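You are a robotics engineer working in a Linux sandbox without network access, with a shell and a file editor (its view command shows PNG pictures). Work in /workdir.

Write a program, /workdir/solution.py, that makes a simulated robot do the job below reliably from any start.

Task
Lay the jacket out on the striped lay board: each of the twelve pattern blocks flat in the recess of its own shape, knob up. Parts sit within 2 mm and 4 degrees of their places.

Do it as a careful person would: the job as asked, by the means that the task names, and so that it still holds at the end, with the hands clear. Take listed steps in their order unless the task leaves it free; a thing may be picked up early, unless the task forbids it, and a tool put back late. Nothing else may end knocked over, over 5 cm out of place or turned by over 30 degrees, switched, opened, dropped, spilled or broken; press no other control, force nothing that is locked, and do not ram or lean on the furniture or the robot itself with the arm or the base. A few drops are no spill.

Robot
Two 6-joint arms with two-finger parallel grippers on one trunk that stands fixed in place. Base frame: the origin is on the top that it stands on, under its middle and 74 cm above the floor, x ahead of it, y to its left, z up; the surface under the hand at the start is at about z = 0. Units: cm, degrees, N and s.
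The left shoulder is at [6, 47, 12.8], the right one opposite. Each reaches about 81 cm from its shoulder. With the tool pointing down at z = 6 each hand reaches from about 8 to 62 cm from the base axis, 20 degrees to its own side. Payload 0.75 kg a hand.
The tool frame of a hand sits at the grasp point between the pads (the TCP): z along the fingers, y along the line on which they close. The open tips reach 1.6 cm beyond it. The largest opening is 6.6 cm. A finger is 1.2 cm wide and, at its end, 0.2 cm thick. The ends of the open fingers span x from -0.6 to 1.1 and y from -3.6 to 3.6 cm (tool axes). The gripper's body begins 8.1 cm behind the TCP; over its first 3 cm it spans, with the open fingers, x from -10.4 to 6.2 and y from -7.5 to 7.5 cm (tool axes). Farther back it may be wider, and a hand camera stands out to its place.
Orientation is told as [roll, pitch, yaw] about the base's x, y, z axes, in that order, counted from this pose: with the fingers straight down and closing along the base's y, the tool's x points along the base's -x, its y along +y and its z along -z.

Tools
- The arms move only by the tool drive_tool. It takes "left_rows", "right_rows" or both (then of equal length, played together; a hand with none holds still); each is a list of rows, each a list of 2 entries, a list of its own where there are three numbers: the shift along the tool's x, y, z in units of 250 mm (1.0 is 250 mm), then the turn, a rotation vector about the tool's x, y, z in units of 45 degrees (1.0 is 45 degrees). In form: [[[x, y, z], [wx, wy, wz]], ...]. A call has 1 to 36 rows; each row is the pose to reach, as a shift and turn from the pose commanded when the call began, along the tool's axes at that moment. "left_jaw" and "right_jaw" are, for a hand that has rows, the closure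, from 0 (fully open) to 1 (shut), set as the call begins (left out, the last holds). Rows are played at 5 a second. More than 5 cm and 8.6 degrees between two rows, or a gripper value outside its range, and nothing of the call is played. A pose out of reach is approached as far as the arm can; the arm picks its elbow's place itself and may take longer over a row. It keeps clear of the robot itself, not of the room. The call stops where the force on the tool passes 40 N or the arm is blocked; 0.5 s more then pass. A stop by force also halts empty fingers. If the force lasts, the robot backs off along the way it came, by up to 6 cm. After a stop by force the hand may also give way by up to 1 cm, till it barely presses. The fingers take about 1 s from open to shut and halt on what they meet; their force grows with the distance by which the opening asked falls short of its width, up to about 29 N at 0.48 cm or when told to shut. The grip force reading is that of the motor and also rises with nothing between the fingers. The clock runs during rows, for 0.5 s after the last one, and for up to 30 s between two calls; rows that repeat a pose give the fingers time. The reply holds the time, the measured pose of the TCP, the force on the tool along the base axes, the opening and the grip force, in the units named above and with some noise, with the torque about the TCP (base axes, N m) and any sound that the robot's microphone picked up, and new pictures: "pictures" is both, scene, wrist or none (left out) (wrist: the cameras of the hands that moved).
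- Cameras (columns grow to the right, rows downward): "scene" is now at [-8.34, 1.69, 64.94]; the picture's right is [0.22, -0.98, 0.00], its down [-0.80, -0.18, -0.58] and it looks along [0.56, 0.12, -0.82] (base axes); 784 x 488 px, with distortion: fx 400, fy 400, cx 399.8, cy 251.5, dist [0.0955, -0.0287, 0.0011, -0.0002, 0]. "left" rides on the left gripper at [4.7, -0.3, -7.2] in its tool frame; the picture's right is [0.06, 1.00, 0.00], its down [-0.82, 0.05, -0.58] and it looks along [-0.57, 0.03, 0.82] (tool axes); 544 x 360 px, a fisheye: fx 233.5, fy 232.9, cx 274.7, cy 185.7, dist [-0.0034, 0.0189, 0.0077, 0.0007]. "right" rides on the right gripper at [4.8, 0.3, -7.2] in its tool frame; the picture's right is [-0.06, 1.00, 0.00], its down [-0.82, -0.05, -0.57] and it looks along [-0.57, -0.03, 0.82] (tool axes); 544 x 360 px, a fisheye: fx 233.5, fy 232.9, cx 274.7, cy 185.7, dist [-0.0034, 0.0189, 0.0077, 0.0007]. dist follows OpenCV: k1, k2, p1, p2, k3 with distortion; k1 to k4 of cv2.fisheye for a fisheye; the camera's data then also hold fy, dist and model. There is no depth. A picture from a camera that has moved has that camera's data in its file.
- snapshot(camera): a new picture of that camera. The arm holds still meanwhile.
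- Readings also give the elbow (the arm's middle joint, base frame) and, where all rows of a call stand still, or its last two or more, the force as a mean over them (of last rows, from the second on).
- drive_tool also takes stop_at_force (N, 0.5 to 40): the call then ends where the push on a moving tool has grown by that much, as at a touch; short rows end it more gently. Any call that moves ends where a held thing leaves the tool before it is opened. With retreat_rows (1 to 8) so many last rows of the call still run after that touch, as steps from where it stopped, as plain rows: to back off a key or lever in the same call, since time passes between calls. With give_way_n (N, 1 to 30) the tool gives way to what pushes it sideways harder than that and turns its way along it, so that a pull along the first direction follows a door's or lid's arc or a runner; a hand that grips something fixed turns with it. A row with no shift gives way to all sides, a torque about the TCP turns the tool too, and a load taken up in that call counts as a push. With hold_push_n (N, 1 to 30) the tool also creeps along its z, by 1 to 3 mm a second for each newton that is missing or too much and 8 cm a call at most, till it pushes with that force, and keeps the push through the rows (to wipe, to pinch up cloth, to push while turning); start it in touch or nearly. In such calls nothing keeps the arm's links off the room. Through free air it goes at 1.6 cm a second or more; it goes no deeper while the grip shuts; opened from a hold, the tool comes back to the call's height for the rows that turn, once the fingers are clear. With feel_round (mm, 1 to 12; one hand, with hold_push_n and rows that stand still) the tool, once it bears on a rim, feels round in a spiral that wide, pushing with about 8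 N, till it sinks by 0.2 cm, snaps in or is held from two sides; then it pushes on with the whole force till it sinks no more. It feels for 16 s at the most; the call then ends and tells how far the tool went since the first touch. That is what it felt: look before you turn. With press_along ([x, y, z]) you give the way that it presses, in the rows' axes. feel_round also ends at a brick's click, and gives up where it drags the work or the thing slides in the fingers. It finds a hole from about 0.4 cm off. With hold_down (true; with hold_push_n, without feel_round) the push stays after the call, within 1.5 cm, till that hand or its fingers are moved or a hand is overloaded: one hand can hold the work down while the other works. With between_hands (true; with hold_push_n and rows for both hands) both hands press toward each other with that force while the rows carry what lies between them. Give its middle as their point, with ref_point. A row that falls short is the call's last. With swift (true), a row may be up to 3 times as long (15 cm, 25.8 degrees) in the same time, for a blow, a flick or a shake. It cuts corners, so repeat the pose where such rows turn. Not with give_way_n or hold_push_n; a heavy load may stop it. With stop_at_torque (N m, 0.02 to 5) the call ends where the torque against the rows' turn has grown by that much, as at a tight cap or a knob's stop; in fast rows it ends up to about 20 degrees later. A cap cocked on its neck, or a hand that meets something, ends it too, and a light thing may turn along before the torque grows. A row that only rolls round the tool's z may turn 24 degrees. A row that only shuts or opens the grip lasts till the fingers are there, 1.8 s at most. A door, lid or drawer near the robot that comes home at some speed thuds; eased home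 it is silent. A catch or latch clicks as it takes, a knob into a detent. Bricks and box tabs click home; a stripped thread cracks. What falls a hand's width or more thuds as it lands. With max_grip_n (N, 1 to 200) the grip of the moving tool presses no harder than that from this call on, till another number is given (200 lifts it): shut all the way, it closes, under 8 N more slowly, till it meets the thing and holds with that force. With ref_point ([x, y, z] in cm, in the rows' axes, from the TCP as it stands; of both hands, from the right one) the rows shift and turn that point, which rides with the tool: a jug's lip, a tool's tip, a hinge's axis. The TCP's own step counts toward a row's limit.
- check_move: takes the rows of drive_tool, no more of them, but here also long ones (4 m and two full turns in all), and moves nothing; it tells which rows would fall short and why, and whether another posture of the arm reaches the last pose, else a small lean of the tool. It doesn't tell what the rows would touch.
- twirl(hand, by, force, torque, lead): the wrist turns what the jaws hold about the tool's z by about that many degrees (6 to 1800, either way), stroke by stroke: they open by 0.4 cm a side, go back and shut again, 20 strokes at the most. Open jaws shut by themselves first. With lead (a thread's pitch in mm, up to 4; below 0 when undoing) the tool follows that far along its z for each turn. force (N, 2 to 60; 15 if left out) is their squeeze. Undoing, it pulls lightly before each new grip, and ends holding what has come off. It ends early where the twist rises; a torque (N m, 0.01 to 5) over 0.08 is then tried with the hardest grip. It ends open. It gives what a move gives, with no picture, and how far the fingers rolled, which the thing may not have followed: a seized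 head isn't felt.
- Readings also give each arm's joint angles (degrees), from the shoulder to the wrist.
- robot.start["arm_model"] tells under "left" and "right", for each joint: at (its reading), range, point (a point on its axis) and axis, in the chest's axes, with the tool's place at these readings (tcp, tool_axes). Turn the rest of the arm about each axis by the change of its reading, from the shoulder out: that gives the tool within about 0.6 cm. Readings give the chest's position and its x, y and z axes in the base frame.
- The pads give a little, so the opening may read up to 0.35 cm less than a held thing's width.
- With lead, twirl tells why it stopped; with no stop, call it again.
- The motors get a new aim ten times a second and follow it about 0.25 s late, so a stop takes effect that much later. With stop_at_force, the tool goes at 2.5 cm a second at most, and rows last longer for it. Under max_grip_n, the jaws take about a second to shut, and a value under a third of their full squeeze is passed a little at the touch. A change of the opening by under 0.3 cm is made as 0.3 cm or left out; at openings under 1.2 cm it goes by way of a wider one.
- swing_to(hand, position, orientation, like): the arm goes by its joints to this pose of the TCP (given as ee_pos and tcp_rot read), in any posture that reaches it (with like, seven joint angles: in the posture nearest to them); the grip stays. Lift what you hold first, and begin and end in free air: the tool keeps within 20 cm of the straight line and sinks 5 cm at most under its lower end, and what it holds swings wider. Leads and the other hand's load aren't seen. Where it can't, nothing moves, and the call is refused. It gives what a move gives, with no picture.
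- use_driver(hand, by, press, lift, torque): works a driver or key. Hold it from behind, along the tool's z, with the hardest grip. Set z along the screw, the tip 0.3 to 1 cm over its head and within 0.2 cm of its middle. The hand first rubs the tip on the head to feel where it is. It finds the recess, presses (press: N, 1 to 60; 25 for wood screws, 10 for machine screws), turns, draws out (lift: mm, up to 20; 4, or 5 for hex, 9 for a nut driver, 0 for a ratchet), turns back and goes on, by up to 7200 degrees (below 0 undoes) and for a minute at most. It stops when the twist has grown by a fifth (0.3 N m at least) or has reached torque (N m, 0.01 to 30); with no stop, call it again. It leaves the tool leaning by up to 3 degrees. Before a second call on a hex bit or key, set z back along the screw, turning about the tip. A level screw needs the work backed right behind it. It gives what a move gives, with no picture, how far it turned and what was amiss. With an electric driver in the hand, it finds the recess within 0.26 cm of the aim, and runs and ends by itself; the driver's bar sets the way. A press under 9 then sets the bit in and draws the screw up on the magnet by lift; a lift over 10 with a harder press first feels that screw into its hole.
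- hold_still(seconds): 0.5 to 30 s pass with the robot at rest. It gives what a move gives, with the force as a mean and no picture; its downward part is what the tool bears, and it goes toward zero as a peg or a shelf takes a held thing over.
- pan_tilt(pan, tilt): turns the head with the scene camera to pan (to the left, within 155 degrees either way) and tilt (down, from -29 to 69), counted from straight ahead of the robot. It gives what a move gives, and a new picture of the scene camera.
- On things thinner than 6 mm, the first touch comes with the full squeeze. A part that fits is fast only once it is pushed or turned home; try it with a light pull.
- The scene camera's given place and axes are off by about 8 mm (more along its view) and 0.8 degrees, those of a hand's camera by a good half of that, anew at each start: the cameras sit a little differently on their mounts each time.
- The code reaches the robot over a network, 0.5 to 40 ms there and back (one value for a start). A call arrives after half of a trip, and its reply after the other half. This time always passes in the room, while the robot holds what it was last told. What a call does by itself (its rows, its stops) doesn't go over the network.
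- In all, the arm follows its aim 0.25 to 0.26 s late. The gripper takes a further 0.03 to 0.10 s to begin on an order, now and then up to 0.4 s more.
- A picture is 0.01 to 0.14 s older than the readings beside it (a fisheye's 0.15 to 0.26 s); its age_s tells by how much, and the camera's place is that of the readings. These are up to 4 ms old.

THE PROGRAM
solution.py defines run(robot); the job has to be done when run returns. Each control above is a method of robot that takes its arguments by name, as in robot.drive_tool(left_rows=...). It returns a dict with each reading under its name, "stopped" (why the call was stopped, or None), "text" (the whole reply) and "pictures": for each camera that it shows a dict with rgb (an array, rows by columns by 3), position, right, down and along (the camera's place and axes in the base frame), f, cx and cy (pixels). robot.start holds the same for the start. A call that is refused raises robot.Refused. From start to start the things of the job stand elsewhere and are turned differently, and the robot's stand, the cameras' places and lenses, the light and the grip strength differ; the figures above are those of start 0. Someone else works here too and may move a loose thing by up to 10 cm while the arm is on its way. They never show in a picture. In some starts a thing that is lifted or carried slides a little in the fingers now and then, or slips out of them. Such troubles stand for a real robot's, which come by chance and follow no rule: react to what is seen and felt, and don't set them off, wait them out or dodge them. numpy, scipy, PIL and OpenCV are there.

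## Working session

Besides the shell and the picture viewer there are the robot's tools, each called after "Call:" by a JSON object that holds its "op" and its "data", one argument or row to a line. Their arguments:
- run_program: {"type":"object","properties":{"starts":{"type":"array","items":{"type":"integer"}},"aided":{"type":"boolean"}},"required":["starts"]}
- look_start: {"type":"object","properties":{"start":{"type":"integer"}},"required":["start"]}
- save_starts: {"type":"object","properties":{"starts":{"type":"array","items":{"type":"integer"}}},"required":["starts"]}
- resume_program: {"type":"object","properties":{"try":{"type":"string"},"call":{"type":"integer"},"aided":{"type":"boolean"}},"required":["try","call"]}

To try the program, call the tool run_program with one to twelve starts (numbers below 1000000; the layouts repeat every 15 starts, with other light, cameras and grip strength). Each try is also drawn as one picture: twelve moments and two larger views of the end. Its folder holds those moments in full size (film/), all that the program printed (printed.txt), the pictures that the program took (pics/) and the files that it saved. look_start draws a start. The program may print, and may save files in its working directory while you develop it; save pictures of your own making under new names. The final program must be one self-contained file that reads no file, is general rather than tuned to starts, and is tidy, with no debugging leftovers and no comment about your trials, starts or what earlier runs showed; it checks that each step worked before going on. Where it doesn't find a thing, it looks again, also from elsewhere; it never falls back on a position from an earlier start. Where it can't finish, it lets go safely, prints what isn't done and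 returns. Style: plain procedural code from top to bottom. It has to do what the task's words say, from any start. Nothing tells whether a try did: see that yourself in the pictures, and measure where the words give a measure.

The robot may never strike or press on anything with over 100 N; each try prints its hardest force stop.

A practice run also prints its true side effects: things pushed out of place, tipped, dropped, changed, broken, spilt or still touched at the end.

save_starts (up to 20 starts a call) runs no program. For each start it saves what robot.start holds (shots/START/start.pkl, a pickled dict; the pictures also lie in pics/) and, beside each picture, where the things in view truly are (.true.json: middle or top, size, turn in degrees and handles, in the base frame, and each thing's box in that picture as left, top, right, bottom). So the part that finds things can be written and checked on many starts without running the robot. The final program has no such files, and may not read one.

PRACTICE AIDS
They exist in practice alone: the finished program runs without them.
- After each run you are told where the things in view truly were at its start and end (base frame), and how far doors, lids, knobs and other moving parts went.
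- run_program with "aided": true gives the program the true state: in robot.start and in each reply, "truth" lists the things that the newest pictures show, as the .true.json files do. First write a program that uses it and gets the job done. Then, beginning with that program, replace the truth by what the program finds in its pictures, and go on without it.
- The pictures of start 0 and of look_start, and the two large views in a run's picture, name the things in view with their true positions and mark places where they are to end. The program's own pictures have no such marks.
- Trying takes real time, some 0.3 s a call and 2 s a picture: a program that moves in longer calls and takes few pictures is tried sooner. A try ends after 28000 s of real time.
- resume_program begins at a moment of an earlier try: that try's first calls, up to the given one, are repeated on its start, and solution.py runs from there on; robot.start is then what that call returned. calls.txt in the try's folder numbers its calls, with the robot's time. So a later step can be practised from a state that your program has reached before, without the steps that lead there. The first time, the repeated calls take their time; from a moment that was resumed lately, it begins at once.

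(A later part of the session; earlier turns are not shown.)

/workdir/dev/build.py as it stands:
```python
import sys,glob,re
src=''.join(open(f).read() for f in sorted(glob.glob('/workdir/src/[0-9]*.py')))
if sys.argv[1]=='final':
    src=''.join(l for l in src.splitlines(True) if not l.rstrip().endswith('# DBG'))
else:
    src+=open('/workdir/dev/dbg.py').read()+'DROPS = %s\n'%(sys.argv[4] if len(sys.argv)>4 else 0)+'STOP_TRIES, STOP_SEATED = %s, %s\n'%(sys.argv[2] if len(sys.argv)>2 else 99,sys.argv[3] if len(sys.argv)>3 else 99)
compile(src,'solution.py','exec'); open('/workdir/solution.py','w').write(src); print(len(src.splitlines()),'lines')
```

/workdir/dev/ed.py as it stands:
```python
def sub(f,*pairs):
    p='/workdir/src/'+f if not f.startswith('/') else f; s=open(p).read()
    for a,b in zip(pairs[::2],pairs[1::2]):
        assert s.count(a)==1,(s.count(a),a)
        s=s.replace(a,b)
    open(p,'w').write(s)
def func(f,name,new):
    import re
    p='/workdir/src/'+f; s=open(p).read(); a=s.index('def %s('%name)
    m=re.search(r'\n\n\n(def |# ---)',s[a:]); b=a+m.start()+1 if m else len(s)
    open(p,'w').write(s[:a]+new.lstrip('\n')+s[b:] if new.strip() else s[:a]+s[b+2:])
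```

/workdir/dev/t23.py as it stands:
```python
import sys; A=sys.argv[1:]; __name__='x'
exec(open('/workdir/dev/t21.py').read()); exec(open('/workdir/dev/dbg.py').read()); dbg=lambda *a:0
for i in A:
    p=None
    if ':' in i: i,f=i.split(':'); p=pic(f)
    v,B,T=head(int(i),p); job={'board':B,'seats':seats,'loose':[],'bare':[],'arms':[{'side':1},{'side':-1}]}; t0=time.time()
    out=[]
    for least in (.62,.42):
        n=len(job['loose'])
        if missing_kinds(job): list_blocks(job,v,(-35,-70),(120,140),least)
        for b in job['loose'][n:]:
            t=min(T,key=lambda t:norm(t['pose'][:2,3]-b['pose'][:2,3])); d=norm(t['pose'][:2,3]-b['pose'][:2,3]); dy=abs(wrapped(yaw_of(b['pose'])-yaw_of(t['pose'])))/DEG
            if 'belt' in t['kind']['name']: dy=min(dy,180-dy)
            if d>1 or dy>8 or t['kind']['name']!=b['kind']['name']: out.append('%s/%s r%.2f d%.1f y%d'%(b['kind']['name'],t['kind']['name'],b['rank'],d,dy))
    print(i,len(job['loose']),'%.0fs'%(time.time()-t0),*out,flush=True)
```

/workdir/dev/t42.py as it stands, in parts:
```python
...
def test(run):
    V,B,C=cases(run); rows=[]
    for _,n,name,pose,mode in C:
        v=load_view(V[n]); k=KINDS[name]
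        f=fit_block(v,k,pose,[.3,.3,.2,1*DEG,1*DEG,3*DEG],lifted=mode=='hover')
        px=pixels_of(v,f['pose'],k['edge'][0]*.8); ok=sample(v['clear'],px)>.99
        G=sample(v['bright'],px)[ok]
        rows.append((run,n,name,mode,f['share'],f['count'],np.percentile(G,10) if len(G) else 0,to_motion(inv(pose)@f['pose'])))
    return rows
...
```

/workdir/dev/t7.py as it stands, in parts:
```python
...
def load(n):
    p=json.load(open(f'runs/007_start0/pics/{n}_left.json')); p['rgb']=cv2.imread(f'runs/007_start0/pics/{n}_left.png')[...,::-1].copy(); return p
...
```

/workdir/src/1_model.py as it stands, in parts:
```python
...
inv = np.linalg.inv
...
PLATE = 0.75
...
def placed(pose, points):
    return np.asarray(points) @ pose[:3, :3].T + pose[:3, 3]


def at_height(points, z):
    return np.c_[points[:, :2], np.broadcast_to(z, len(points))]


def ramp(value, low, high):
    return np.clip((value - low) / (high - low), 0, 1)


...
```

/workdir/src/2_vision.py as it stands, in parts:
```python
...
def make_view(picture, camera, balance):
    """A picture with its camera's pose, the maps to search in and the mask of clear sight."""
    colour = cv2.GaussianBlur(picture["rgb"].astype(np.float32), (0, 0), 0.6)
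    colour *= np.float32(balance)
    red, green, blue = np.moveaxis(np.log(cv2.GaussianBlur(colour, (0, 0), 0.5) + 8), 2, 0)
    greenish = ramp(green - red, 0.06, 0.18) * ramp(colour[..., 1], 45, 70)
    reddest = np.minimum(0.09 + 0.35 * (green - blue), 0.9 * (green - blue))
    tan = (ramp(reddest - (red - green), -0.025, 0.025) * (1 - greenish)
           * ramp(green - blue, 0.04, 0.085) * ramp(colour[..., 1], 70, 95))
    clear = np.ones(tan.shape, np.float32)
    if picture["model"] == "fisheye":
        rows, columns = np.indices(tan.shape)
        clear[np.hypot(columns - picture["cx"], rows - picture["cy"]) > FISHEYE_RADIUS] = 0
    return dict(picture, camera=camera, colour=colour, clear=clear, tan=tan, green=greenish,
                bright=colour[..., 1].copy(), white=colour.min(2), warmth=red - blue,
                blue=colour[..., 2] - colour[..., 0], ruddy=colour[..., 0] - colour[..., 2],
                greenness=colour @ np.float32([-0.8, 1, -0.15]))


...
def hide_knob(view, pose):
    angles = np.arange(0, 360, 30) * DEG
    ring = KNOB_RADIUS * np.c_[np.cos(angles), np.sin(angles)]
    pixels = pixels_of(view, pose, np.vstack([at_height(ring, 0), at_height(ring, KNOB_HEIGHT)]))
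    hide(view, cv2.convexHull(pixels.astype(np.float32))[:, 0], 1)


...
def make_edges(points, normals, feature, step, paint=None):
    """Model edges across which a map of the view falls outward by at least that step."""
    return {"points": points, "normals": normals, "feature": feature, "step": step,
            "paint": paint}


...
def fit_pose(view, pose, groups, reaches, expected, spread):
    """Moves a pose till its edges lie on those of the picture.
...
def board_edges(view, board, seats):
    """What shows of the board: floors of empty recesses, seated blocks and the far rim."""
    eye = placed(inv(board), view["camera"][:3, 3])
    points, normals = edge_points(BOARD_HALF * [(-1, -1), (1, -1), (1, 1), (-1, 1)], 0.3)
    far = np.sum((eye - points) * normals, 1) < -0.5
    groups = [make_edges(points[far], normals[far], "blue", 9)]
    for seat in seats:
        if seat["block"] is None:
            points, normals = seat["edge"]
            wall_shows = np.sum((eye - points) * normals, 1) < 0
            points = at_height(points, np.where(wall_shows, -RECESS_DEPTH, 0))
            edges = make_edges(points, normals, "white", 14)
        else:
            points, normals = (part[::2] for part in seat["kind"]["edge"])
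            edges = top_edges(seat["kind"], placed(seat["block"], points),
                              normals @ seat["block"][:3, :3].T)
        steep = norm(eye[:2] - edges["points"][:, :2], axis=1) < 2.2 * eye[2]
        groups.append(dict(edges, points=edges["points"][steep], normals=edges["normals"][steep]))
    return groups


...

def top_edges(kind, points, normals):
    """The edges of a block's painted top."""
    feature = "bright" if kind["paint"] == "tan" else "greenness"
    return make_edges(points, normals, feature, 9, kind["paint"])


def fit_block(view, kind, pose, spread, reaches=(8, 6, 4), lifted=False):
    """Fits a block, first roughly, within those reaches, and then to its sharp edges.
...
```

View /workdir/v/a.png

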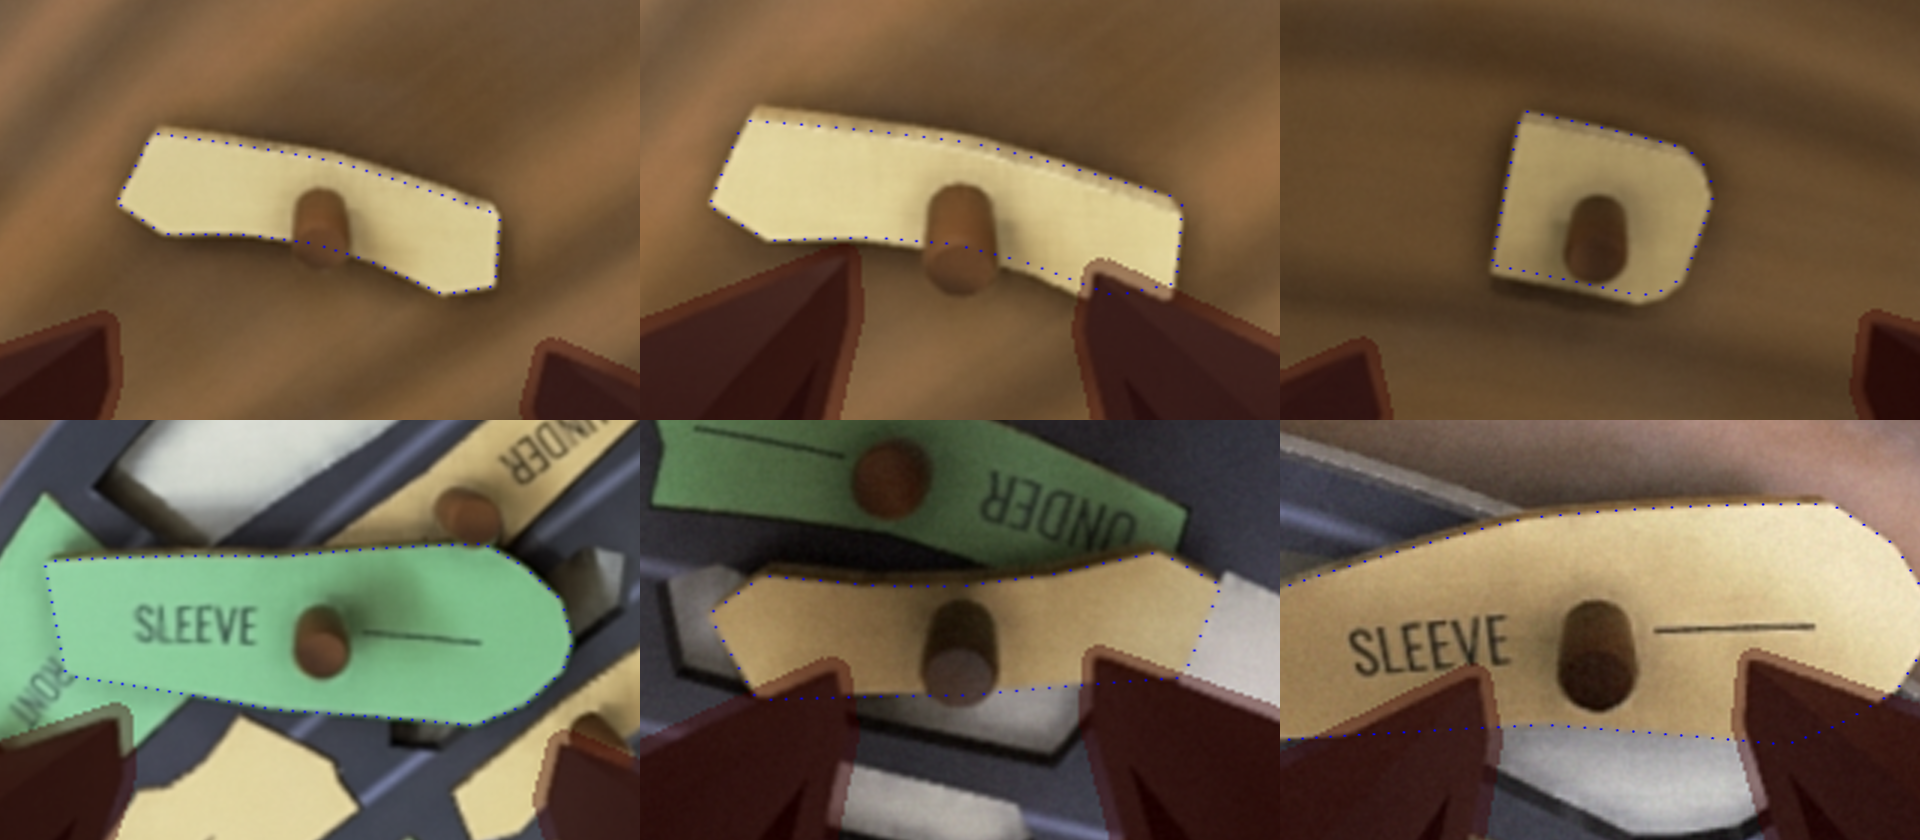

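```bash
cd /workdir && python3 - <<'E'
import sys; sys.path.insert(0,'dev')
from ed import *
sub('2_vision.py','''ramp(colour[..., 1], 45, 70)
''','''ramp(colour[..., 1], 24, 40)
''','''    tan = (ramp(reddest - (red - green), -0.025, 0.025) * (1 - greenish)
           * ramp(green - blue, 0.04, 0.085) * ramp(colour[..., 1], 70, 95))
''','''    tan = (ramp(reddest - (red - green), -0.025, 0.025) * (1 - greenish)
           * ramp(green - blue, 0.04, 0.085) * ramp(colour[..., 1], 24, 40))
''','''    return dict(picture, camera=camera, colour=colour, clear=clear, tan=tan, green=greenish,
''','''    return dict(picture, camera=camera, colour=colour, clear=clear, green=greenish,
                tan=tan * ramp(colour[..., 1], 70, 95), any_tan=tan,
''')
func('2_vision.py','top_edges','''
def top_edges(kind, points, normals):
    """The edges of a block's painted top."""
    if kind["paint"] == "tan":
        return make_edges(points, normals, "bright", 9, "any_tan")
    return make_edges(points, normals, "greenness", 9, "green")
''')
E
OMP_NUM_THREADS=1 python3 dev/t42.py /tmp/r1.pkl 013 014; python3 - <<'E'
import pickle
R=pickle.load(open('/tmp/r1.pkl','rb'))
for r in sorted(R,key=lambda r:r[4])[:25]: print(r[0],r[1],r[2],r[3],'%.2f'%r[4],r[5],'G %.0f'%r[6])
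E
```

```text
look tan 112 share pct 0/5/25/50 [0.66 0.88 0.98 1.  ] G10 pct [ 30.72  45.65  85.75 115.43]
look green 47 share pct 0/5/25/50 [0.8  0.94 0.99 1.  ] G10 pct [ 59.81  71.2  108.9  119.78]
near tan 107 share pct 0/5/25/50 [0.51 0.83 0.95 0.99] G10 pct [25.67 35.64 58.44 90.41]
near green 47 share pct 0/5/25/50 [0.84 0.92 0.98 1.  ] G10 pct [40.33 47.29 84.28 99.17]
hover tan 69 share pct 0/5/25/50 [0.79 0.86 0.94 0.98] G10 pct [ 3.21  7.43 45.48 70.56]
hover green 46 share pct 0/5/25/50 [0.78 0.82 0.96 0.99] G10 pct [43.41 44.89 57.55 71.9 ]
014_start23 158 tan collar near 0.51 57 G 122
014_start23 156 tan collar look 0.66 82 G 127
014_start23 161 tan collar look 0.66 82 G 141
014_start23 274 tan pocket look 0.67 58 G 75
014_start23 163 tan collar near 0.68 74 G 115
014_start23 276 tan pocket look 0.69 59 G 53
014_start23 278 tan pocket near 0.70 57 G 68
014_start17 250 tan collar near 0.72 69 G 59
014_start19 274 green forepart hover 0.78 145 G 47
013_start19 440 tan pocket hover 0.79 37 G 3
014_start23 248 green sleeve look 0.80 158 G 176
014_start23 337 tan belt look 0.80 82 G 89
013_start19 44 green sleeve hover 0.81 110 G 48
014_start22 261 tan sleeve near 0.81 119 G 122
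014_start19 276 green forepart hover 0.82 153 G 54
014_start19 224 green undersleeve hover 0.83 97 G 44
014_start19 43 green sleeve hover 0.83 114 G 51
014_start17 236 tan collar near 0.83 105 G 99
014_start21 403 tan belt near 0.83 85 G 58
014_start23 436 tan pocket near 0.84 66 G 69
013_start19 69 tan backpart hover 0.84 129 G 67
014_start23 250 green sleeve near 0.84 125 G 141
014_start22 355 tan forepart hover 0.85 153 G 80
014_start19 403 tan pocket hover 0.85 44 G 27
014_start17 292 tan sleeve near 0.85 118 G 114
```

```bash
cd /workdir && python3 - <<'E'
import sys; sys.path.insert(0,'dev')
from ed import *
sub('2_vision.py','"greenness", 9, "green")','"greenness", 6, "green")')
func('2_vision.py','fit_block','''
def fit_outline(view, pose, spread, reaches, coloured, sharp):
    """Fits edges first roughly, within those reaches, and then closely to the sharp ones."""
    starts = [fit_pose(view, pose, [rough], reaches, pose, spread)["pose"]
              for rough in (coloured, sharp) if reaches] or [pose]
    return max((fit_pose(view, start, [sharp], (3, 2, 2), pose, spread) for start in starts),
               key=lambda fit: fit["count"])


def fit_block(view, kind, pose, spread, reaches=(8, 6, 4), lifted=False):
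    """Fits a block by the edges of its top.

    A wooden side can look just like a tan top, so a tan block may be fitted by its whole
    silhouette instead. One that is lifted before the dark board always is.
    """
    view = dict(view, clear=view["clear"].copy())
    hide_knob(view, pose)
    top, normals = kind["edge"]
    side_shows = np.sum((placed(inv(pose), view["camera"][:3, 3]) - top) * normals, 1) > 0
    silhouette = at_height(top, -PLATE * side_shows)
    if lifted and kind["paint"] == "tan":
        return fit_outline(view, pose, spread, reaches,
                           make_edges(silhouette, normals, "warmth", 0.13),
                           make_edges(silhouette, normals, "ruddy", 9))
    fits = []
    for points in (top, silhouette):
        fits.append(fit_outline(view, pose, spread, reaches,
                                make_edges(points, normals, kind["paint"], 0.25),
                                top_edges(kind, points, normals)))
        if kind["paint"] == "green" or fits[0]["share"] > 0.85:
            break
    return fits[-1] if fits[-1]["share"] > max(0.7, fits[0]["share"] + 0.1) else fits[0]
''')
E
OMP_NUM_THREADS=1 python3 dev/t42.py /tmp/r2.pkl 013 014; python3 - <<'E'
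import pickle,numpy as np
np.set_printoptions(precision=2,suppress=True)
R=pickle.load(open('/tmp/r2.pkl','rb')); Q=pickle.load(open('/tmp/r1.pkl','rb'))
for r in sorted(R,key=lambda r:r[4])[:12]: print(r[0],r[1],r[2],r[3],'%.2f'%r[4],r[5],'G %.0f'%r[6])
print('changed')
for r,q in zip(R,Q):
    if np.abs(r[7]-q[7])[:3].max()>.05: print(r[0],r[1],r[2],r[3],'%.2f -> %.2f'%(q[4],r[4]),q[7][:3]*10,r[7][:3]*10,np.degrees(r[7][3:]))
E
```

```text
look tan 112 share pct 0/5/25/50 [0.8  0.93 0.99 1.  ] G10 pct [ 30.72  45.65  86.67 115.43]
look green 47 share pct 0/5/25/50 [0.8  0.94 0.99 1.  ] G10 pct [ 59.81  71.22 108.9  119.78]
near tan 107 share pct 0/5/25/50 [0.72 0.88 0.96 0.99] G10 pct [25.67 35.64 58.44 90.41]
near green 47 share pct 0/5/25/50 [0.85 0.93 0.98 1.  ] G10 pct [40.33 47.28 84.28 99.17]
hover tan 69 share pct 0/5/25/50 [0.79 0.86 0.94 0.98] G10 pct [ 3.21  7.43 45.48 70.56]
hover green 46 share pct 0/5/25/50 [0.93 0.96 0.98 1.  ] G10 pct [43.35 44.93 57.55 71.9 ]
014_start17 250 tan collar near 0.72 69 G 59
013_start19 440 tan pocket hover 0.79 37 G 3
014_start23 248 green sleeve look 0.80 158 G 176
014_start23 337 tan belt look 0.80 82 G 89
014_start22 261 tan sleeve near 0.81 119 G 122
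014_start21 403 tan belt near 0.83 85 G 58
013_start19 69 tan backpart hover 0.84 129 G 67
014_start22 355 tan forepart hover 0.85 153 G 80
014_start23 250 green sleeve near 0.85 126 G 141
014_start19 403 tan pocket hover 0.85 44 G 27
014_start17 292 tan sleeve near 0.85 118 G 114
014_start17 248 tan collar look 0.87 109 G 92
changed
014_start23 156 tan collar look 0.66 -> 0.99 [ 0.03  0.03 -0.02] [-0.07 -0.51 -0.5 ] [ 0.05 -0.41  0.34]
014_start23 158 tan collar near 0.51 -> 1.00 [-0.34  0.73 -1.03] [-0.07 -0.6  -0.27] [ 0.25 -0.2   0.29]
014_start23 161 tan collar look 0.66 -> 0.98 [ 0.04  0.   -0.02] [-0.03 -0.51 -0.56] [ 0.01 -0.29  0.24]
014_start23 163 tan collar near 0.68 -> 1.00 [ 0.41  1.28 -2.49] [-0.1  -0.69 -0.18] [ 0.17 -0.27  0.29]
014_start23 274 tan pocket look 0.67 -> 1.00 [-0.02 -0.01  0.06] [-0.01 -2.04  0.39] [-0.34  0.2   0.02]
014_start23 276 tan pocket look 0.69 -> 1.00 [ 0.04 -0.01  0.02] [ 0.08 -2.29  0.34] [-0.36  0.2   0.05]
014_start23 278 tan pocket near 0.70 -> 1.00 [-0.26  0.48 -0.17] [-0.23 -2.37  0.02] [-0.29  0.12  0.27]
014_start23 436 tan pocket near 0.84 -> 0.99 [ 0.31 -0.41  0.26] [-0.59  1.24 -1.09] [ 0.04 -0.19 -0.33]
```

```bash
cd /workdir && (OMP_NUM_THREADS=1 python3 dev/t23.py $(seq 0 2 54) > /tmp/s_n20.txt 2>&1 & OMP_NUM_THREADS=1 python3 dev/t23.py $(seq 1 2 53) > /tmp/s_n21.txt 2>&1; wait); diff <(cat /tmp/s_new0.txt /tmp/s_new1.txt | sort -n | sed 's/ [0-9]*s//; s/ r0\.[0-9]*//g') <(cat /tmp/s_n20.txt /tmp/s_n21.txt | sort -n | sed 's/ [0-9]*s//; s/ r0\.[0-9]*//g') | grep '^[<>]' | cut -c1-200; head -5 /tmp/s_n20.txt
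```

```text
< 8 9
> 8 10
< 40 12 tan pocket/tan pocket d0.6 y91
> 40 12 tan pocket/tan pocket d0.8 y90
0 11 23s
2 10 15s
4 10 13s tan pocket/tan pocket r0.72 d0.2 y82
6 10 12s
8 10 12s
```

```bash
cd /workdir && grep -n "any_tan\|def fit_outline\|MOST_LOOKS\|def gap\|def meets_board\|max(0.0, 1 - opening" src/*.py | cut -c1-140 && cat >> dev/dbg.py <<'E'
_run = run
def run(robot):
    _run(robot)
    print("LOG " + "-" * 2600)
E
python3 dev/build.py dev 14 99 0 && tail -8 solution.py | cut -c1-100
```

```text
src/1_model.py:130:MOST_LOOKS = 4                          # at a block without taking it, in one try
src/2_vision.py:50:                tan=tan * ramp(colour[..., 1], 70, 95), any_tan=tan,
src/2_vision.py:207:        return make_edges(points, normals, "bright", 9, "any_tan")
src/2_vision.py:211:def fit_outline(view, pose, spread, reaches, coloured, sharp):
src/2_vision.py:371:def gap(blocks, kind, pose):
src/3_arm.py:110:        options[name + "_jaw"] = max(0.0, 1 - opening / FULL_OPENING)
src/4_setup.py:48:def meets_board(job, kind, pose, margin=0.0):
src/6_work.py:63:    if block["looks"] > MOST_LOOKS:
1781 lines
            return reply
        return call
_run = run
def run(robot):
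    _run(robot)
    print("LOG " + "-" * 2600)
DROPS = 0
STOP_TRIES, STOP_SEATED = 14, 99
```

Call:
{"op": "run_program", "data": {
  "starts": [105,106,107,108,109,110,111,112,113,114,115,116]
}}

```text
start 105: the program ran to its end; ended at 855 s after 418 calls; force stops 0; side effects: none; picture: runs/015_start105/film.png
truly, at the start (base frame, cm): lay board middle [27.0, 2.1, 1.2], turned -93.0 degrees; forepart block middle [29.1, -28.5, 1.4], turned 146.0 degrees; backpart block middle [52.4, 21.1, 1.4], turned -90.0 degrees; backpart block middle [43.5, -31.5, 1.4], turned 90.0 degrees; forepart block middle [17.3, 33.5, 1.4], turned 91.0 degrees; sleeve block middle [37.5, 32.2, 1.4], turned 14.0 degrees; undersleeve block middle [62.5, -36.5, 1.4], turned -154.0 degrees; collar block middle [58.7, 37.5, 1.4], turned 27.0 degrees; belt block middle [54.5, 7.6, 1.4], turned 174.0 degrees; undersleeve block middle [65.1, 23.7, 1.4], turned 166.0 degrees; sleeve block middle [65.0, -18.0, 1.4], turned 1.0 degrees; pocket block middle [53.1, -13.8, 1.4], turned 100.0 degrees; pocket block middle [69.7, 16.0, 1.4], turned 176.0 degrees
truly, at the end (base frame, cm): lay board middle [27.0, 2.1, 1.2], turned -93.0 degrees; forepart block middle [18.2, 12.6, 3.0], turned -93.0 degrees; backpart block middle [24.5, 12.2, 3.0], turned 87.0 degrees; backpart block middle [30.7, 11.9, 3.0], turned -93.0 degrees; forepart block middle [37.0, 11.5, 3.0], turned 87.0 degrees; sleeve block middle [16.6, -2.3, 3.0], turned 87.0 degrees; undersleeve block middle [21.4, -1.8, 3.0], turned -93.0 degrees; collar block middle [25.2, -1.4, 3.0], turned -93.0 degrees; belt block middle [28.6, -1.3, 3.0], turned 87.0 degrees; undersleeve block middle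 [32.1, -2.4, 3.0], turned 86.0 degrees; sleeve block middle [36.9, -3.4, 3.0], turned -93.0 degrees; pocket block middle [29.8, -12.9, 3.0], turned 87.0 degrees; pocket block middle [22.6, -12.4, 3.0], turned -93.0 degrees
----------------------------------------------------------------------------------------------------------------------------------------------------------------------------------------------------------------------------------------------------------------------------------------------------------------------------------------------------------------------------------------------------------------------------------------------------------------------------------------------------------------------------------------------------------------------------------------------------------------------------------------------------------------------------------------------------------------------------------------------------------------------------------------------------------------------------------------------------------------------------------------------------------------------------------------------------------------------------------------------------------------------------------------------------------------------------------------------------------------------------------------------------------------------------------------------------------------------------------------------------------------------------------------------------------------------------------------------------------------------------------------------------------------------------------------------------------------------------------------------------------------------------------------------------------------------------------------------------------------------------------------------------------------------------------------------------------------------------------------------------------------------------------------------------------------------------------------------------------------------------------------------------------------------------------------------------------------------------------------------------------------------------------------------------------------------------------------------------------------------------------------------------------------------------------------------------------------------------------------------------------------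-----------------------------------------------------------------------------------------------------------------------------------------------------------------------------------------------------------------------------------------------------------------------------------------------------------------------------------

start 106: the program ran to its end; ended at 763 s after 386 calls; force stops 0; side effects: none; picture: runs/015_start106/film.png
truly, at the start (base frame, cm): lay board middle [28.1, 2.9, 1.2], turned -171.0 degrees; forepart block middle [9.7, -30.7, 1.4], turned -26.0 degrees; backpart block middle [56.7, 16.1, 1.4], turned 106.0 degrees; backpart block middle [47.8, -32.3, 1.4], turned 84.0 degrees; forepart block middle [13.6, 26.6, 1.4], turned -16.0 degrees; sleeve block middle [29.9, 36.1, 1.4], turned -97.0 degrees; undersleeve block middle [57.5, -36.5, 1.4], turned -109.0 degrees; collar block middle [64.7, -1.4, 1.4], turned -23.0 degrees; belt block middle [40.8, -25.0, 1.4], turned 72.0 degrees; undersleeve block middle [57.5, 29.8, 1.4], turned -165.0 degrees; sleeve block middle [26.9, -25.3, 1.4], turned -132.0 degrees; pocket block middle [67.2, -21.6, 1.4], turned -10.0 degrees; pocket block middle [39.3, 24.8, 1.4], turned -169.0 degrees
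truly, at the end (base frame, cm): lay board middle [28.1, 2.9, 1.2], turned -171.0 degrees; forepart block middle [36.5, 13.8, 3.0], turned -171.0 degrees; backpart block middle [37.4, 7.5, 3.0], turned 9.0 degrees; backpart block middle [38.5, 1.5, 3.0], turned -171.0 degrees; forepart block middle [39.4, -4.8, 3.0], turned 9.0 degrees; sleeve block middle [21.4, 12.2, 3.0], turned 9.0 degrees; undersleeve block middle [23.0, 7.4, 3.0], turned -171.0 degrees; collar block middle [24.3, 3.8, 3.0], turned -171.0 degrees; belt block middle [25.1, 0.6, 3.0], turned -171.0 degrees; undersleeve block middle [24.8, -3.2, 3.0], turned 9.0 degrees; sleeve block middle [24.8, -8.0, 3.0], turned -171.0 degrees; pocket block middle [14.0, -3.0, 3.0], turned 9.0 degrees; pocket block middle [12.9, 4.0, 3.0], turned -171.0 degrees
--------------------------------------------------------------------------------------------------------------------------------------------------------------------------------------------------------------------------------------------------------------------------------------------------------------------------------------------------------------------------------------------------------------------------------------------------------------------------------------------------------------------------------------------------------------------------------------------------------------------------------------------------------------------------------------------------------------------------------------------------------------------------------------------------------------------------------------------------------------------------------------------------------------------------------------------------------------------------------------------------------------------------------------------------------------------------------------------------------------------------------------------------------------------------------------------------------------------------------------------------------------------------------------------------------------------------------------------------------------------------------------------------------------------------------------------------------------------------------------------------------------------------------------------------------------------------------------------------------------------------------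-------------------------------------------------------------------------------------------------------------------------------------------------------------------------------------------------------------------------------------------------------------------------------------------------------------------------------------------------------------------------------------------------------------------------------------------------------------------------------------------------------------------------------------------------------------------------------------------------------------------------------------------------------------------------------------------------------------------------------------------------------------------------------------------------------------------------------------------------------------------------------------------------------------------------------------------------------------------

start 107: the program ran to its end; ended at 812 s after 420 calls; force stops 0; side effects: none; picture: runs/015_start107/film.png
truly, at the start (base frame, cm): lay board middle [26.7, -6.2, 1.2], turned -1.0 degrees; forepart block middle [19.9, -35.6, 1.4], turned -38.0 degrees; backpart block middle [64.7, 24.7, 1.4], turned -4.0 degrees; backpart block middle [51.2, -27.3, 1.4], turned 178.0 degrees; forepart block middle [29.6, 23.0, 1.4], turned -15.0 degrees; sleeve block middle [48.7, 22.6, 1.4], turned 138.0 degrees; undersleeve block middle [48.8, -41.0, 1.4], turned -14.0 degrees; collar block middle [55.8, 2.3, 1.4], turned 60.0 degrees; belt block middle [67.5, -1.8, 1.4], turned 130.0 degrees; undersleeve block middle [47.0, 42.5, 1.4], turned 164.0 degrees; sleeve block middle [34.4, -29.9, 1.4], turned -107.0 degrees; pocket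 block middle [70.1, -13.0, 1.4], turned -78.0 degrees; pocket block middle [57.5, 39.7, 1.4], turned -78.0 degrees
truly, at the end (base frame, cm): lay board middle [26.6, -6.2, 1.2], turned -1.0 degrees; forepart block middle [16.4, -15.5, 3.0], turned -2.0 degrees; backpart block middle [16.6, -9.1, 3.0], turned 179.0 degrees; backpart block middle [16.7, -3.0, 3.0], turned -1.0 degrees; forepart block middle [16.7, 3.3, 3.0], turned 179.0 degrees; sleeve block middle [31.5, -16.6, 3.0], turned 179.0 degrees; undersleeve block middle [30.7, -11.7, 3.0], turned -1.0 degrees; collar block middle [30.2, -7.9, 3.0], turned -1.0 degrees; belt block middle [29.8, -4.6, 3.0], turned 179.0 degrees; undersleeve block middle [30.9, -0.8, 3.0], turned 179.0 degrees; sleeve block middle [31.7, 3.8, 3.0], turned -1.0 degrees; pocket block middle [41.4, -10.0, 3.0], turned -1.0 degrees; pocket block middle [41.6, -2.9, 3.0], turned 179.0 degrees
--------------------------------------------------------------------------------------------------------------------------------------------------------------------------------------------------------------------------------------------------------------------------------------------------------------------------------------------------------------------------------------------------------------------------------------------------------------------------------------------------------------------------------------------------------------------------------------------------------------------------------------------------------------------------------------------------------------------------------------------------------------------------------------------------------------------------------------------------------------------------------------------------------------------------------------------------------------------------------------------------------------------------------------------------------------------------------------------------------------------------------------------------------------------------------------------------------------------------------------------------------------------------------------------------------------------------------------------------------------------------------------------------------------------------------------------------------------------------------------------------------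-------------------------------------------------------------------------------------------------------------------------------------------------------------------------------------------------------------------------------------------------------------------------------------------------------------------------------------------------------------------------------------------------------------------------------------------------------------------------------------------------------------------------------------------------------------------------------------------------------------------------------------------------------------------------------------------------------------------------------------------------------------------------------------------------------------------------------------------------------------------------------------------------------------------------------------------------------------------------------------------------------------------------------------------------------------------------------------------

start 108: the program ran to its end; ended at 1040 s after 498 calls; force stops 0; side effects: none; picture: runs/015_start108/film.png
truly, at the start (base frame, cm): lay board middle [32.0, 15.0, 1.2], turned -90.0 degrees; forepart block middle [11.0, -16.6, 1.4], turned 172.0 degrees; backpart block middle [39.4, 48.9, 1.4], turned -82.0 degrees; backpart block middle [40.7, -23.8, 1.4], turned 109.0 degrees; forepart block middle [21.6, 47.4, 1.4], turned -85.0 degrees; sleeve block middle [30.1, 46.7, 1.4], turned -86.0 degrees; undersleeve block middle [53.8, -7.8, 1.4], turned 7.0 degrees; collar block middle [58.4, 30.0, 1.4], turned 115.0 degrees; belt block middle [56.0, 0.7, 1.4], turned -37.0 degrees; undersleeve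 block middle [57.5, 14.4, 1.4], turned 66.0 degrees; sleeve block middle [29.8, -18.0, 1.4], turned -89.0 degrees; pocket block middle [50.4, 8.1, 1.4], turned -88.0 degrees; pocket block middle [50.4, 25.8, 1.4], turned -29.0 degrees
truly, at the end (base frame, cm): lay board middle [31.9, 15.1, 1.2], turned -90.0 degrees; forepart block middle [22.5, 25.0, 3.0], turned -90.0 degrees; backpart block middle [28.7, 25.1, 3.0], turned 90.0 degrees; backpart block middle [34.9, 25.1, 3.0], turned -90.0 degrees; forepart block middle [41.3, 25.1, 3.0], turned 91.0 degrees; sleeve block middle [21.8, 10.0, 3.0], turned 90.0 degrees; undersleeve block middle [26.5, 10.8, 3.0], turned -90.0 degrees; collar block middle [30.4, 11.5, 3.0], turned -90.0 degrees; belt block middle [33.6, 11.9, 3.0], turned 90.0 degrees; undersleeve block middle [37.4, 10.9, 3.0], turned 90.0 degrees; sleeve block middle [42.2, 10.2, 3.0], turned -89.0 degrees; pocket block middle [35.6, 0.3, 3.0], turned 90.0 degrees; pocket block middle [28.4, 0.3, 3.0], turned -90.0 degrees
-----------------------------------------------------------------------------------------------------------------------------------------------------------------------------------------------------------------------------------------------------------------------------------------------------------------------------------------------------------------------------------------------------------------------------------------------------------------------------------------------------------------------------------------------------------------------------------------------------------------------------------------------------------------------------------------------------------------------------------------------------------------------------------------------------------------------------------------------------------------------------------------------------------------------------------------------------------------------------------------------------------------------------------------------------------------------------------------------------------------------------------------------------------------------------------------------------------------------------------------------------------------------------------------------------------------------------------------------------------------------------------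----------------------------------------------------------------------------------------------------------------------------------------------------------------------------------------------------------------------------------------------------------------------------------------------------------------------------------------------------------------------------------------------------------------------------------------------------------------------------------------------------------------------------------------------------------------------------------------------------------------------------------------------------------------------------------------------------------------------------------------------------------------------------------------------------------------------------------------------------------------------------------------------------------------------------------------------------------------------------------------------------------------------------------------------------------------------------------------------------------------------------------------------------------------------------------------------------------------

start 109: the program ran to its end; ended at 1059 s after 505 calls; force stops 0; side effects: none; picture: runs/015_start109/film.png
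truly, at the start (base frame, cm): lay board middle [29.4, -6.2, 1.2], turned 90.0 degrees; forepart block middle [24.4, -41.3, 1.4], turned -105.0 degrees; backpart block middle [45.2, 23.6, 1.4], turned -86.0 degrees; backpart block middle [51.0, -34.2, 1.4], turned 97.0 degrees; forepart block middle [18.0, 28.2, 1.4], turned 155.0 degrees; sleeve block middle [33.5, 31.3, 1.4], turned -83.0 degrees; undersleeve block middle [65.2, -34.4, 1.4], turned -180.0 degrees; collar block middle [58.2, -4.8, 1.4], turned 134.0 degrees; belt block middle [59.2, -20.4, 1.4], turned 18.0 degrees; undersleeve block middle [50.5, 37.8, 1.4], turned 169.0 degrees; sleeve block middle [42.2, -40.8, 1.4], turned -91.0 degrees; pocket block middle [72.8, -8.8, 1.4], turned -160.0 degrees; pocket block middle [67.3, 17.8, 1.4], turned 148.0 degrees
truly, at the end (base frame, cm): lay board middle [29.4, -6.2, 1.2], turned 90.0 degrees; forepart block middle [38.9, -16.2, 3.0], turned 90.0 degrees; backpart block middle [32.5, -16.2, 3.0], turned -90.0 degrees; backpart block middle [26.4, -16.2, 3.0], turned 90.0 degrees; forepart block middle [20.1, -16.3, 3.0], turned -89.0 degrees; sleeve block middle [39.5, -1.2, 3.0], turned -90.0 degrees; undersleeve block middle [34.7, -1.9, 3.0], turned 90.0 degrees; collar block middle [31.0, -2.5, 3.0], turned 90.0 degrees; belt block middle [27.7, -2.9, 3.0], turned -89.0 degrees; undersleeve block middle [24.0, -2.1, 3.0], turned -90.0 degrees; sleeve block middle [19.3, -1.3, 3.0], turned 90.0 degrees; pocket block middle [33.0, 8.5, 3.0], turned 90.0 degrees; pocket block middle [25.8, 8.5, 3.0], turned -90.0 degrees
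------------------------------------------------------------------------------------------------------------------------------------------------------------------------------------------------------------------------------------------------------------------------------------------------------------------------------------------------------------------------------------------------------------------------------------------------------------------------------------------------------------------------------------------------------------------------------------------------------------------------------------------------------------------------------------------------------------------------------------------------------------------------------------------------------------------------------------------------------------------------------------------------------------------------------------------------------------------------------------------------------------------------------------------------------------------------------------------------------------------------------------------------------------------------------------------------------------------------------------------------------------------------------------------------------------------------------------------------------------------------------------------------------------------------------------------------------------------------------------------------------------------------------------------------------------------------------------------------------------------------------------------------------------------------------------------------------------------------------------------------------------------------------------------------------------------------------------------------------------------------------------------------------------------------------------------------------------------------------------------------------------------------------------------------------------------------------------------------------------------------------------------------------------------------------------------------------------------------------------------------------------------------------------------------------------------------------------------------------------------------------------------------------------------------------------------------------------------------------------------------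---------------------------------------------------------------------------------------------------

start 110: the program ran to its end; ended at 956 s after 473 calls; force stops 0; side effects: none; picture: runs/015_start110/film.png
truly, at the start (base frame, cm): lay board middle [32.1, -8.3, 1.2], turned -84.0 degrees; forepart block middle [22.2, -40.3, 1.4], turned 87.0 degrees; backpart block middle [46.9, 23.2, 1.4], turned -114.0 degrees; backpart block middle [45.6, -39.1, 1.4], turned 97.0 degrees; forepart block middle [26.2, 24.0, 1.4], turned -85.0 degrees; sleeve block middle [35.2, 20.9, 1.4], turned -82.0 degrees; undersleeve block middle [53.1, -33.6, 1.4], turned -91.0 degrees; collar block middle [55.9, -19.8, 1.4], turned -1.0 degrees; belt block middle [65.4, -37.5, 1.4], turned 155.0 degrees; undersleeve block middle [65.4, 25.6, 1.4], turned -139.0 degrees; sleeve block middle [30.4, -37.7, 1.4], turned -87.0 degrees; pocket block middle [64.2, -46.7, 1.4], turned -154.0 degrees; pocket block middle [60.5, 5.4, 1.4], turned -109.0 degrees
truly, at the end (base frame, cm): lay board middle [32.0, -8.2, 1.2], turned -84.0 degrees; forepart block middle [21.8, 0.8, 3.0], turned -84.0 degrees; backpart block middle [28.0, 1.4, 3.0], turned 96.0 degrees; backpart block middle [34.2, 1.9, 3.0], turned -85.0 degrees; forepart block middle [40.4, 2.7, 3.0], turned 96.0 degrees; sleeve block middle [22.4, -14.2, 3.0], turned 96.0 degrees; undersleeve block middle [27.1, -12.9, 3.0], turned -85.0 degrees; collar block middle [30.9, -12.0, 3.0], turned -85.0 degrees; belt block middle [34.1, -11.2, 3.0], turned 96.0 degrees; undersleeve block middle [37.8, -12.0, 3.0], turned 96.0 degrees; sleeve block middle [42.7, -12.1, 3.0], turned -84.0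 degrees; pocket block middle [37.1, -22.7, 3.0], turned 96.0 degrees; pocket block middle [30.0, -23.3, 3.0], turned -84.0 degrees
------------------------------------------------------------------------------------------------------------------------------------------------------------------------------------------------------------------------------------------------------------------------------------------------------------------------------------------------------------------------------------------------------------------------------------------------------------------------------------------------------------------------------------------------------------------------------------------------------------------------------------------------------------------------------------------------------------------------------------------------------------------------------------------------------------------------------------------------------------------------------------------------------------------------------------------------------------------------------------------------------------------------------------------------------------------------------------------------------------------------------------------------------------------------------------------------------------------------------------------------------------------------------------------------------------------------------------------------------------------------------------------------------------------------------------------------------------------------------------------------------------------------------------------------------------------------------------------------------------------------------------------------------------------------------------------------------------------------------------------------------------------------------------------------------------------------------------------------------------------------------------------------------------------------------------------------------------------------------------------------------------------------------------------------------------------------------------------------------------------------------------------------------------------------------------------------------------------------------------------------------------------------------------------------------------------------------------------------------------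---------------------------------------------------------------------------------------------------------------------------------------------------------------------------------------------------------------------------------------

start 111: the program ran to its end; ended at 810 s after 413 calls; force stops 0; side effects: none; picture: runs/015_start111/film.png
truly, at the start (base frame, cm): lay board middle [27.2, -4.6, 1.2], turned 10.0 degrees; forepart block middle [31.5, -44.5, 1.4], turned -63.0 degrees; backpart block middle [42.9, 24.7, 1.4], turned -88.0 degrees; backpart block middle [70.6, -30.3, 1.4], turned -95.0 degrees; forepart block middle [16.8, 25.3, 1.4], turned 136.0 degrees; sleeve block middle [30.3, 25.9, 1.4], turned -95.0 degrees; undersleeve block middle [56.8, -46.5, 1.4], turned -17.0 degrees; collar block middle [63.4, -9.1, 1.4], turned 9.0 degrees; belt block middle [61.5, 0.2, 1.4], turned 25.0 degrees; undersleeve block middle [54.4, 30.6, 1.4], turned 122.0 degrees; sleeve block middle [30.1, -31.0, 1.4], turned 172.0 degrees; pocket block middle [43.9, -34.9, 1.4], turned -61.0 degrees; pocket block middle [55.2, 8.4, 1.4], turned 164.0 degrees
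truly, at the end (base frame, cm): lay board middle [27.2, -4.6, 1.2], turned 10.0 degrees; forepart block middle [18.9, -15.6, 3.0], turned 10.0 degrees; backpart block middle [17.8, -9.5, 3.0], turned -170.0 degrees; backpart block middle [16.8, -3.3, 3.0], turned 10.0 degrees; forepart block middle [15.6, 2.8, 3.0], turned -170.0 degrees; sleeve block middle [33.9, -13.7, 3.0], turned -170.0 degrees; undersleeve block middle [32.2, -9.2, 3.0], turned 10.0 degrees; collar block middle [30.9, -5.5, 3.0], turned 10.0 degrees; belt block middle [30.0, -2.3, 3.0], turned 10.0 degrees; undersleeve block middle [30.3, 1.4, 3.0], turned -170.0 degrees; sleeve block middle [30.3, 6.4, 3.0], turned 10.0 degrees; pocket block middle [42.4, -5.5, 3.0], turned 10.0 degrees; pocket block middle [41.1, 1.5, 3.0], turned -170.0 degrees
----------------------------------------------------------------------------------------------------------------------------------------------------------------------------------------------------------------------------------------------------------------------------------------------------------------------------------------------------------------------------------------------------------------------------------------------------------------------------------------------------------------------------------------------------------------------------------------------------------------------------------------------------------------------------------------------------------------------------------------------------------------------------------------------------------------------------------------------------------------------------------------------------------------------------------------------------------------------------------------------------------------------------------------------------------------------------------------------------------------------------------------------------------------------------------------------------------------------------------------------------------------------------------------------------------------------------------------------------------------------------------------------------------------------------------------------------------------------------------------------------------------------------------------------------------------------------------------------------------------------------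-----------------------------------------------------------------------------------------------------------------------------------------------------------------------------------------------------------------------------------------------------------------------------------------------------------------------------------------------------------------------------------------------------------------------------------------------------------------------------------------------------------------------------------------------------------------------------------------------------------------------------------------------------------------------------------------------------------------------------------------------------------------------------------------------------------------------------------------------------------------------------------------------------------------------------------------------------------------------

start 112: the program ran to its end; ended at 798 s after 384 calls; force stops 0; side effects: none; picture: runs/015_start112/film.png
truly, at the start (base frame, cm): lay board middle [27.0, -5.0, 1.2], turned -90.0 degrees; forepart block middle [12.8, -33.4, 1.4], turned 178.0 degrees; backpart block middle [22.9, 37.0, 1.4], turned -56.0 degrees; backpart block middle [33.6, -35.7, 1.4], turned 91.0 degrees; forepart block middle [6.3, 23.6, 1.4], turned 8.0 degrees; sleeve block middle [39.2, 24.2, 1.4], turned 151.0 degrees; undersleeve block middle [54.3, -38.6, 1.4], turned -111.0 degrees; collar block middle [57.6, -15.4, 1.4], turned -32.0 degrees; belt block middle [46.5, -9.6, 1.4], turned 120.0 degrees; undersleeve block middle [61.8, 10.4, 1.4], turned -93.0 degrees; sleeve block middle [24.9, -34.4, 1.4], turned -94.0 degrees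; pocket block middle [49.5, -27.0, 1.4], turned -78.0 degrees; pocket block middle [46.5, 8.5, 1.4], turned 88.0 degrees
truly, at the end (base frame, cm): lay board middle [27.0, -5.0, 1.2], turned -90.0 degrees; forepart block middle [17.6, 5.1, 3.0], turned -90.0 degrees; backpart block middle [23.9, 4.9, 3.0], turned 90.0 degrees; backpart block middle [30.1, 5.1, 3.0], turned -90.0 degrees; forepart block middle [36.4, 4.9, 3.0], turned 90.0 degrees; sleeve block middle [16.8, -9.9, 3.0], turned 90.0 degrees; undersleeve block middle [21.5, -9.2, 3.0], turned -90.0 degrees; collar block middle [25.4, -8.5, 3.0], turned -90.0 degrees; belt block middle [28.7, -8.2, 3.0], turned 90.0 degrees; undersleeve block middle [32.4, -9.1, 3.0], turned 90.0 degrees; sleeve block middle [37.1, -10.0, 3.0], turned -90.0 degrees; pocket block middle [23.4, -19.8, 3.0], turned -90.0 degrees; pocket block middle [30.7, -19.7, 3.0], turned 90.0 degrees
----------------------------------------------------------------------------------------------------------------------------------------------------------------------------------------------------------------------------------------------------------------------------------------------------------------------------------------------------------------------------------------------------------------------------------------------------------------------------------------------------------------------------------------------------------------------------------------------------------------------------------------------------------------------------------------------------------------------------------------------------------------------------------------------------------------------------------------------------------------------------------------------------------------------------------------------------------------------------------------------------------------------------------------------------------------------------------------------------------------------------------------------------------------------------------------------------------------------------------------------------------------------------------------------------------------------------------------------------------------------------------------------------------------------------------------------------------------------------------------------------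-----------------------------------------------------------------------------------------------------------------------------------------------------------------------------------------------------------------------------------------------------------------------------------------------------------------------------------------------------------------------------------------------------------------------------------------------------------------------------------------------------------------------------------------------------------------------------------------------------------------------------------------------------------------------------------------------------------------------------------------------------------------------------------------------------------------------------------------------------------------------------------------------------------------------------------------------------------------------------------------------------------------------------------------------------------------------------------------------

start 113: the program ran to its end; ended at 790 s after 383 calls; force stops 0; side effects: none; picture: runs/015_start113/film.png
truly, at the start (base frame, cm): lay board middle [27.8, -3.7, 1.2], turned 0.0 degrees; forepart block middle [17.3, -26.9, 1.4], turned -39.0 degrees; backpart block middle [59.4, 26.0, 1.4], turned 42.0 degrees; backpart block middle [40.7, -23.1, 1.4], turned -180.0 degrees; forepart block middle [12.7, 23.4, 1.4], turned -156.0 degrees; sleeve block middle [28.8, 21.2, 1.4], turned -93.0 degrees; undersleeve block middle [55.6, -30.0, 1.4], turned -58.0 degrees; collar block middle [41.2, 24.4, 1.4], turned 34.0 degrees; belt block middle [56.8, -3.8, 1.4], turned 0.0 degrees; undersleeve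 block middle [27.1, 43.1, 1.4], turned 3.0 degrees; sleeve block middle [37.4, -35.5, 1.4], turned -147.0 degrees; pocket block middle [63.4, -26.7, 1.4], turned -94.0 degrees; pocket block middle [57.1, 5.5, 1.4], turned 26.0 degrees
truly, at the end (base frame, cm): lay board middle [27.8, -3.7, 1.2], turned 0.0 degrees; forepart block middle [17.9, -13.0, 3.0], turned 0.0 degrees; backpart block middle [17.8, -6.7, 3.0], turned 180.0 degrees; backpart block middle [17.9, -0.7, 3.0], turned 0.0 degrees; forepart block middle [17.8, 5.8, 3.0], turned 180.0 degrees; sleeve block middle [32.8, -14.0, 3.0], turned 180.0 degrees; undersleeve block middle [32.1, -9.1, 3.0], turned 0.0 degrees; collar block middle [31.4, -5.3, 3.0], turned 0.0 degrees; belt block middle [31.0, -1.9, 3.0], turned 0.0 degrees; undersleeve block middle [32.0, 1.7, 3.0], turned 180.0 degrees; sleeve block middle [32.9, 6.6, 3.0], turned 0.0 degrees; pocket block middle [42.5, -7.3, 3.0], turned 0.0 degrees; pocket block middle [42.6, 0.0, 3.0], turned 180.0 degrees
---------------------------------------------------------------------------------------------------------------------------------------------------------------------------------------------------------------------------------------------------------------------------------------------------------------------------------------------------------------------------------------------------------------------------------------------------------------------------------------------------------------------------------------------------------------------------------------------------------------------------------------------------------------------------------------------------------------------------------------------------------------------------------------------------------------------------------------------------------------------------------------------------------------------------------------------------------------------------------------------------------------------------------------------------------------------------------------------------------------------------------------------------------------------------------------------------------------------------------------------------------------------------------------------------------------------------------------------------------------------------------------------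------------------------------------------------------------------------------------------------------------------------------------------------------------------------------------------------------------------------------------------------------------------------------------------------------------------------------------------------------------------------------------------------------------------------------------------------------------------------------------------------------------------------------------------------------------------------------------------------------------------------------------------------------------------------------------------------------------------------------------------------------------------------------------------------------------------------------------------------------------------------------------------------------------------------------------------------------------------------------------------------------------------------------------------------------------------------------------------------------------------------------------------------------------------------------------------------------

start 114: the program ran to its end; ended at 790 s after 383 calls; force stops 0; side effects: none; picture: runs/015_start114/film.png
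truly, at the start (base frame, cm): lay board middle [28.5, 7.6, 1.2], turned -168.0 degrees; forepart block middle [13.2, -19.5, 1.4], turned -45.0 degrees; backpart block middle [45.8, 45.6, 1.4], turned -90.0 degrees; backpart block middle [43.9, -21.5, 1.4], turned 88.0 degrees; forepart block middle [32.8, 55.0, 1.4], turned 76.0 degrees; sleeve block middle [30.0, 35.4, 1.4], turned 163.0 degrees; undersleeve block middle [55.8, -23.3, 1.4], turned 36.0 degrees; collar block middle [58.4, 39.4, 1.4], turned -170.0 degrees; belt block middle [64.1, -2.8, 1.4], turned -91.0 degrees; undersleeve block middle [60.7, 26.9, 1.4], turned -27.0 degrees; sleeve block middle [33.3, -19.6, 1.4], turned -112.0 degrees; pocket block middle [58.8, -10.2, 1.4], turned -167.0 degrees; pocket block middle [55.6, 16.4, 1.4], turned 134.0 degrees
truly, at the end (base frame, cm): lay board middle [28.5, 7.6, 1.2], turned -168.0 degrees; forepart block middle [36.2, 19.0, 3.0], turned -168.0 degrees; backpart block middle [37.6, 12.8, 3.0], turned 12.0 degrees; backpart block middle [39.0, 6.8, 3.0], turned -168.0 degrees; forepart block middle [40.3, 0.5, 3.0], turned 12.0 degrees; sleeve block middle [21.4, 16.5, 3.0], turned 12.0 degrees; undersleeve block middle [23.2, 12.0, 3.0], turned -168.0 degrees; collar block middle [24.7, 8.3, 3.0], turned -167.0 degrees; belt block middle [25.7, 5.3, 3.0], turned 13.0 degrees; undersleeve block middle [25.6, 1.3, 3.0], turned 12.0 degrees; sleeve block middle [25.9, -3.4, 3.0], turned -168.0 degrees; pocket block middle [13.3, 8.0, 3.0], turned -168.0 degrees; pocket block middle [14.8, 0.8, 3.0], turned 12.0 degrees
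------------------------------------------------------------------------------------------------------------------------------------------------------------------------------------------------------------------------------------------------------------------------------------------------------------------------------------------------------------------------------------------------------------------------------------------------------------------------------------------------------------------------------------------------------------------------------------------------------------------------------------------------------------------------------------------------------------------------------------------------------------------------------------------------------------------------------------------------------------------------------------------------------------------------------------------------------------------------------------------------------------------------------------------------------------------------------------------------------------------------------------------------------------------------------------------------------------------------------------------------------------------------------------------------------------------------------------------------------------------------------------------------------------------------------------------------------------------------------------------------------------------------------------------------------------------------------------------------------------------------------------------------------------------------------------------------------------------------------------------------------------------------------------------------------------------------------------------------------------------------------------------------------------------------------------------------------------------------------------------------------------------------------------------------------------------------------------------------------------------------------------------------------------------------------------------------------------------------------------------------------------------------------------------------------------------------------------------------------------------------------------------------------------------------------------------------------------------------------------------------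---------------------------------------------------------------------------------------------------

start 115: the program ran to its end; ended at 907 s after 454 calls; force stops 0; side effects: none; picture: runs/015_start115/film.png
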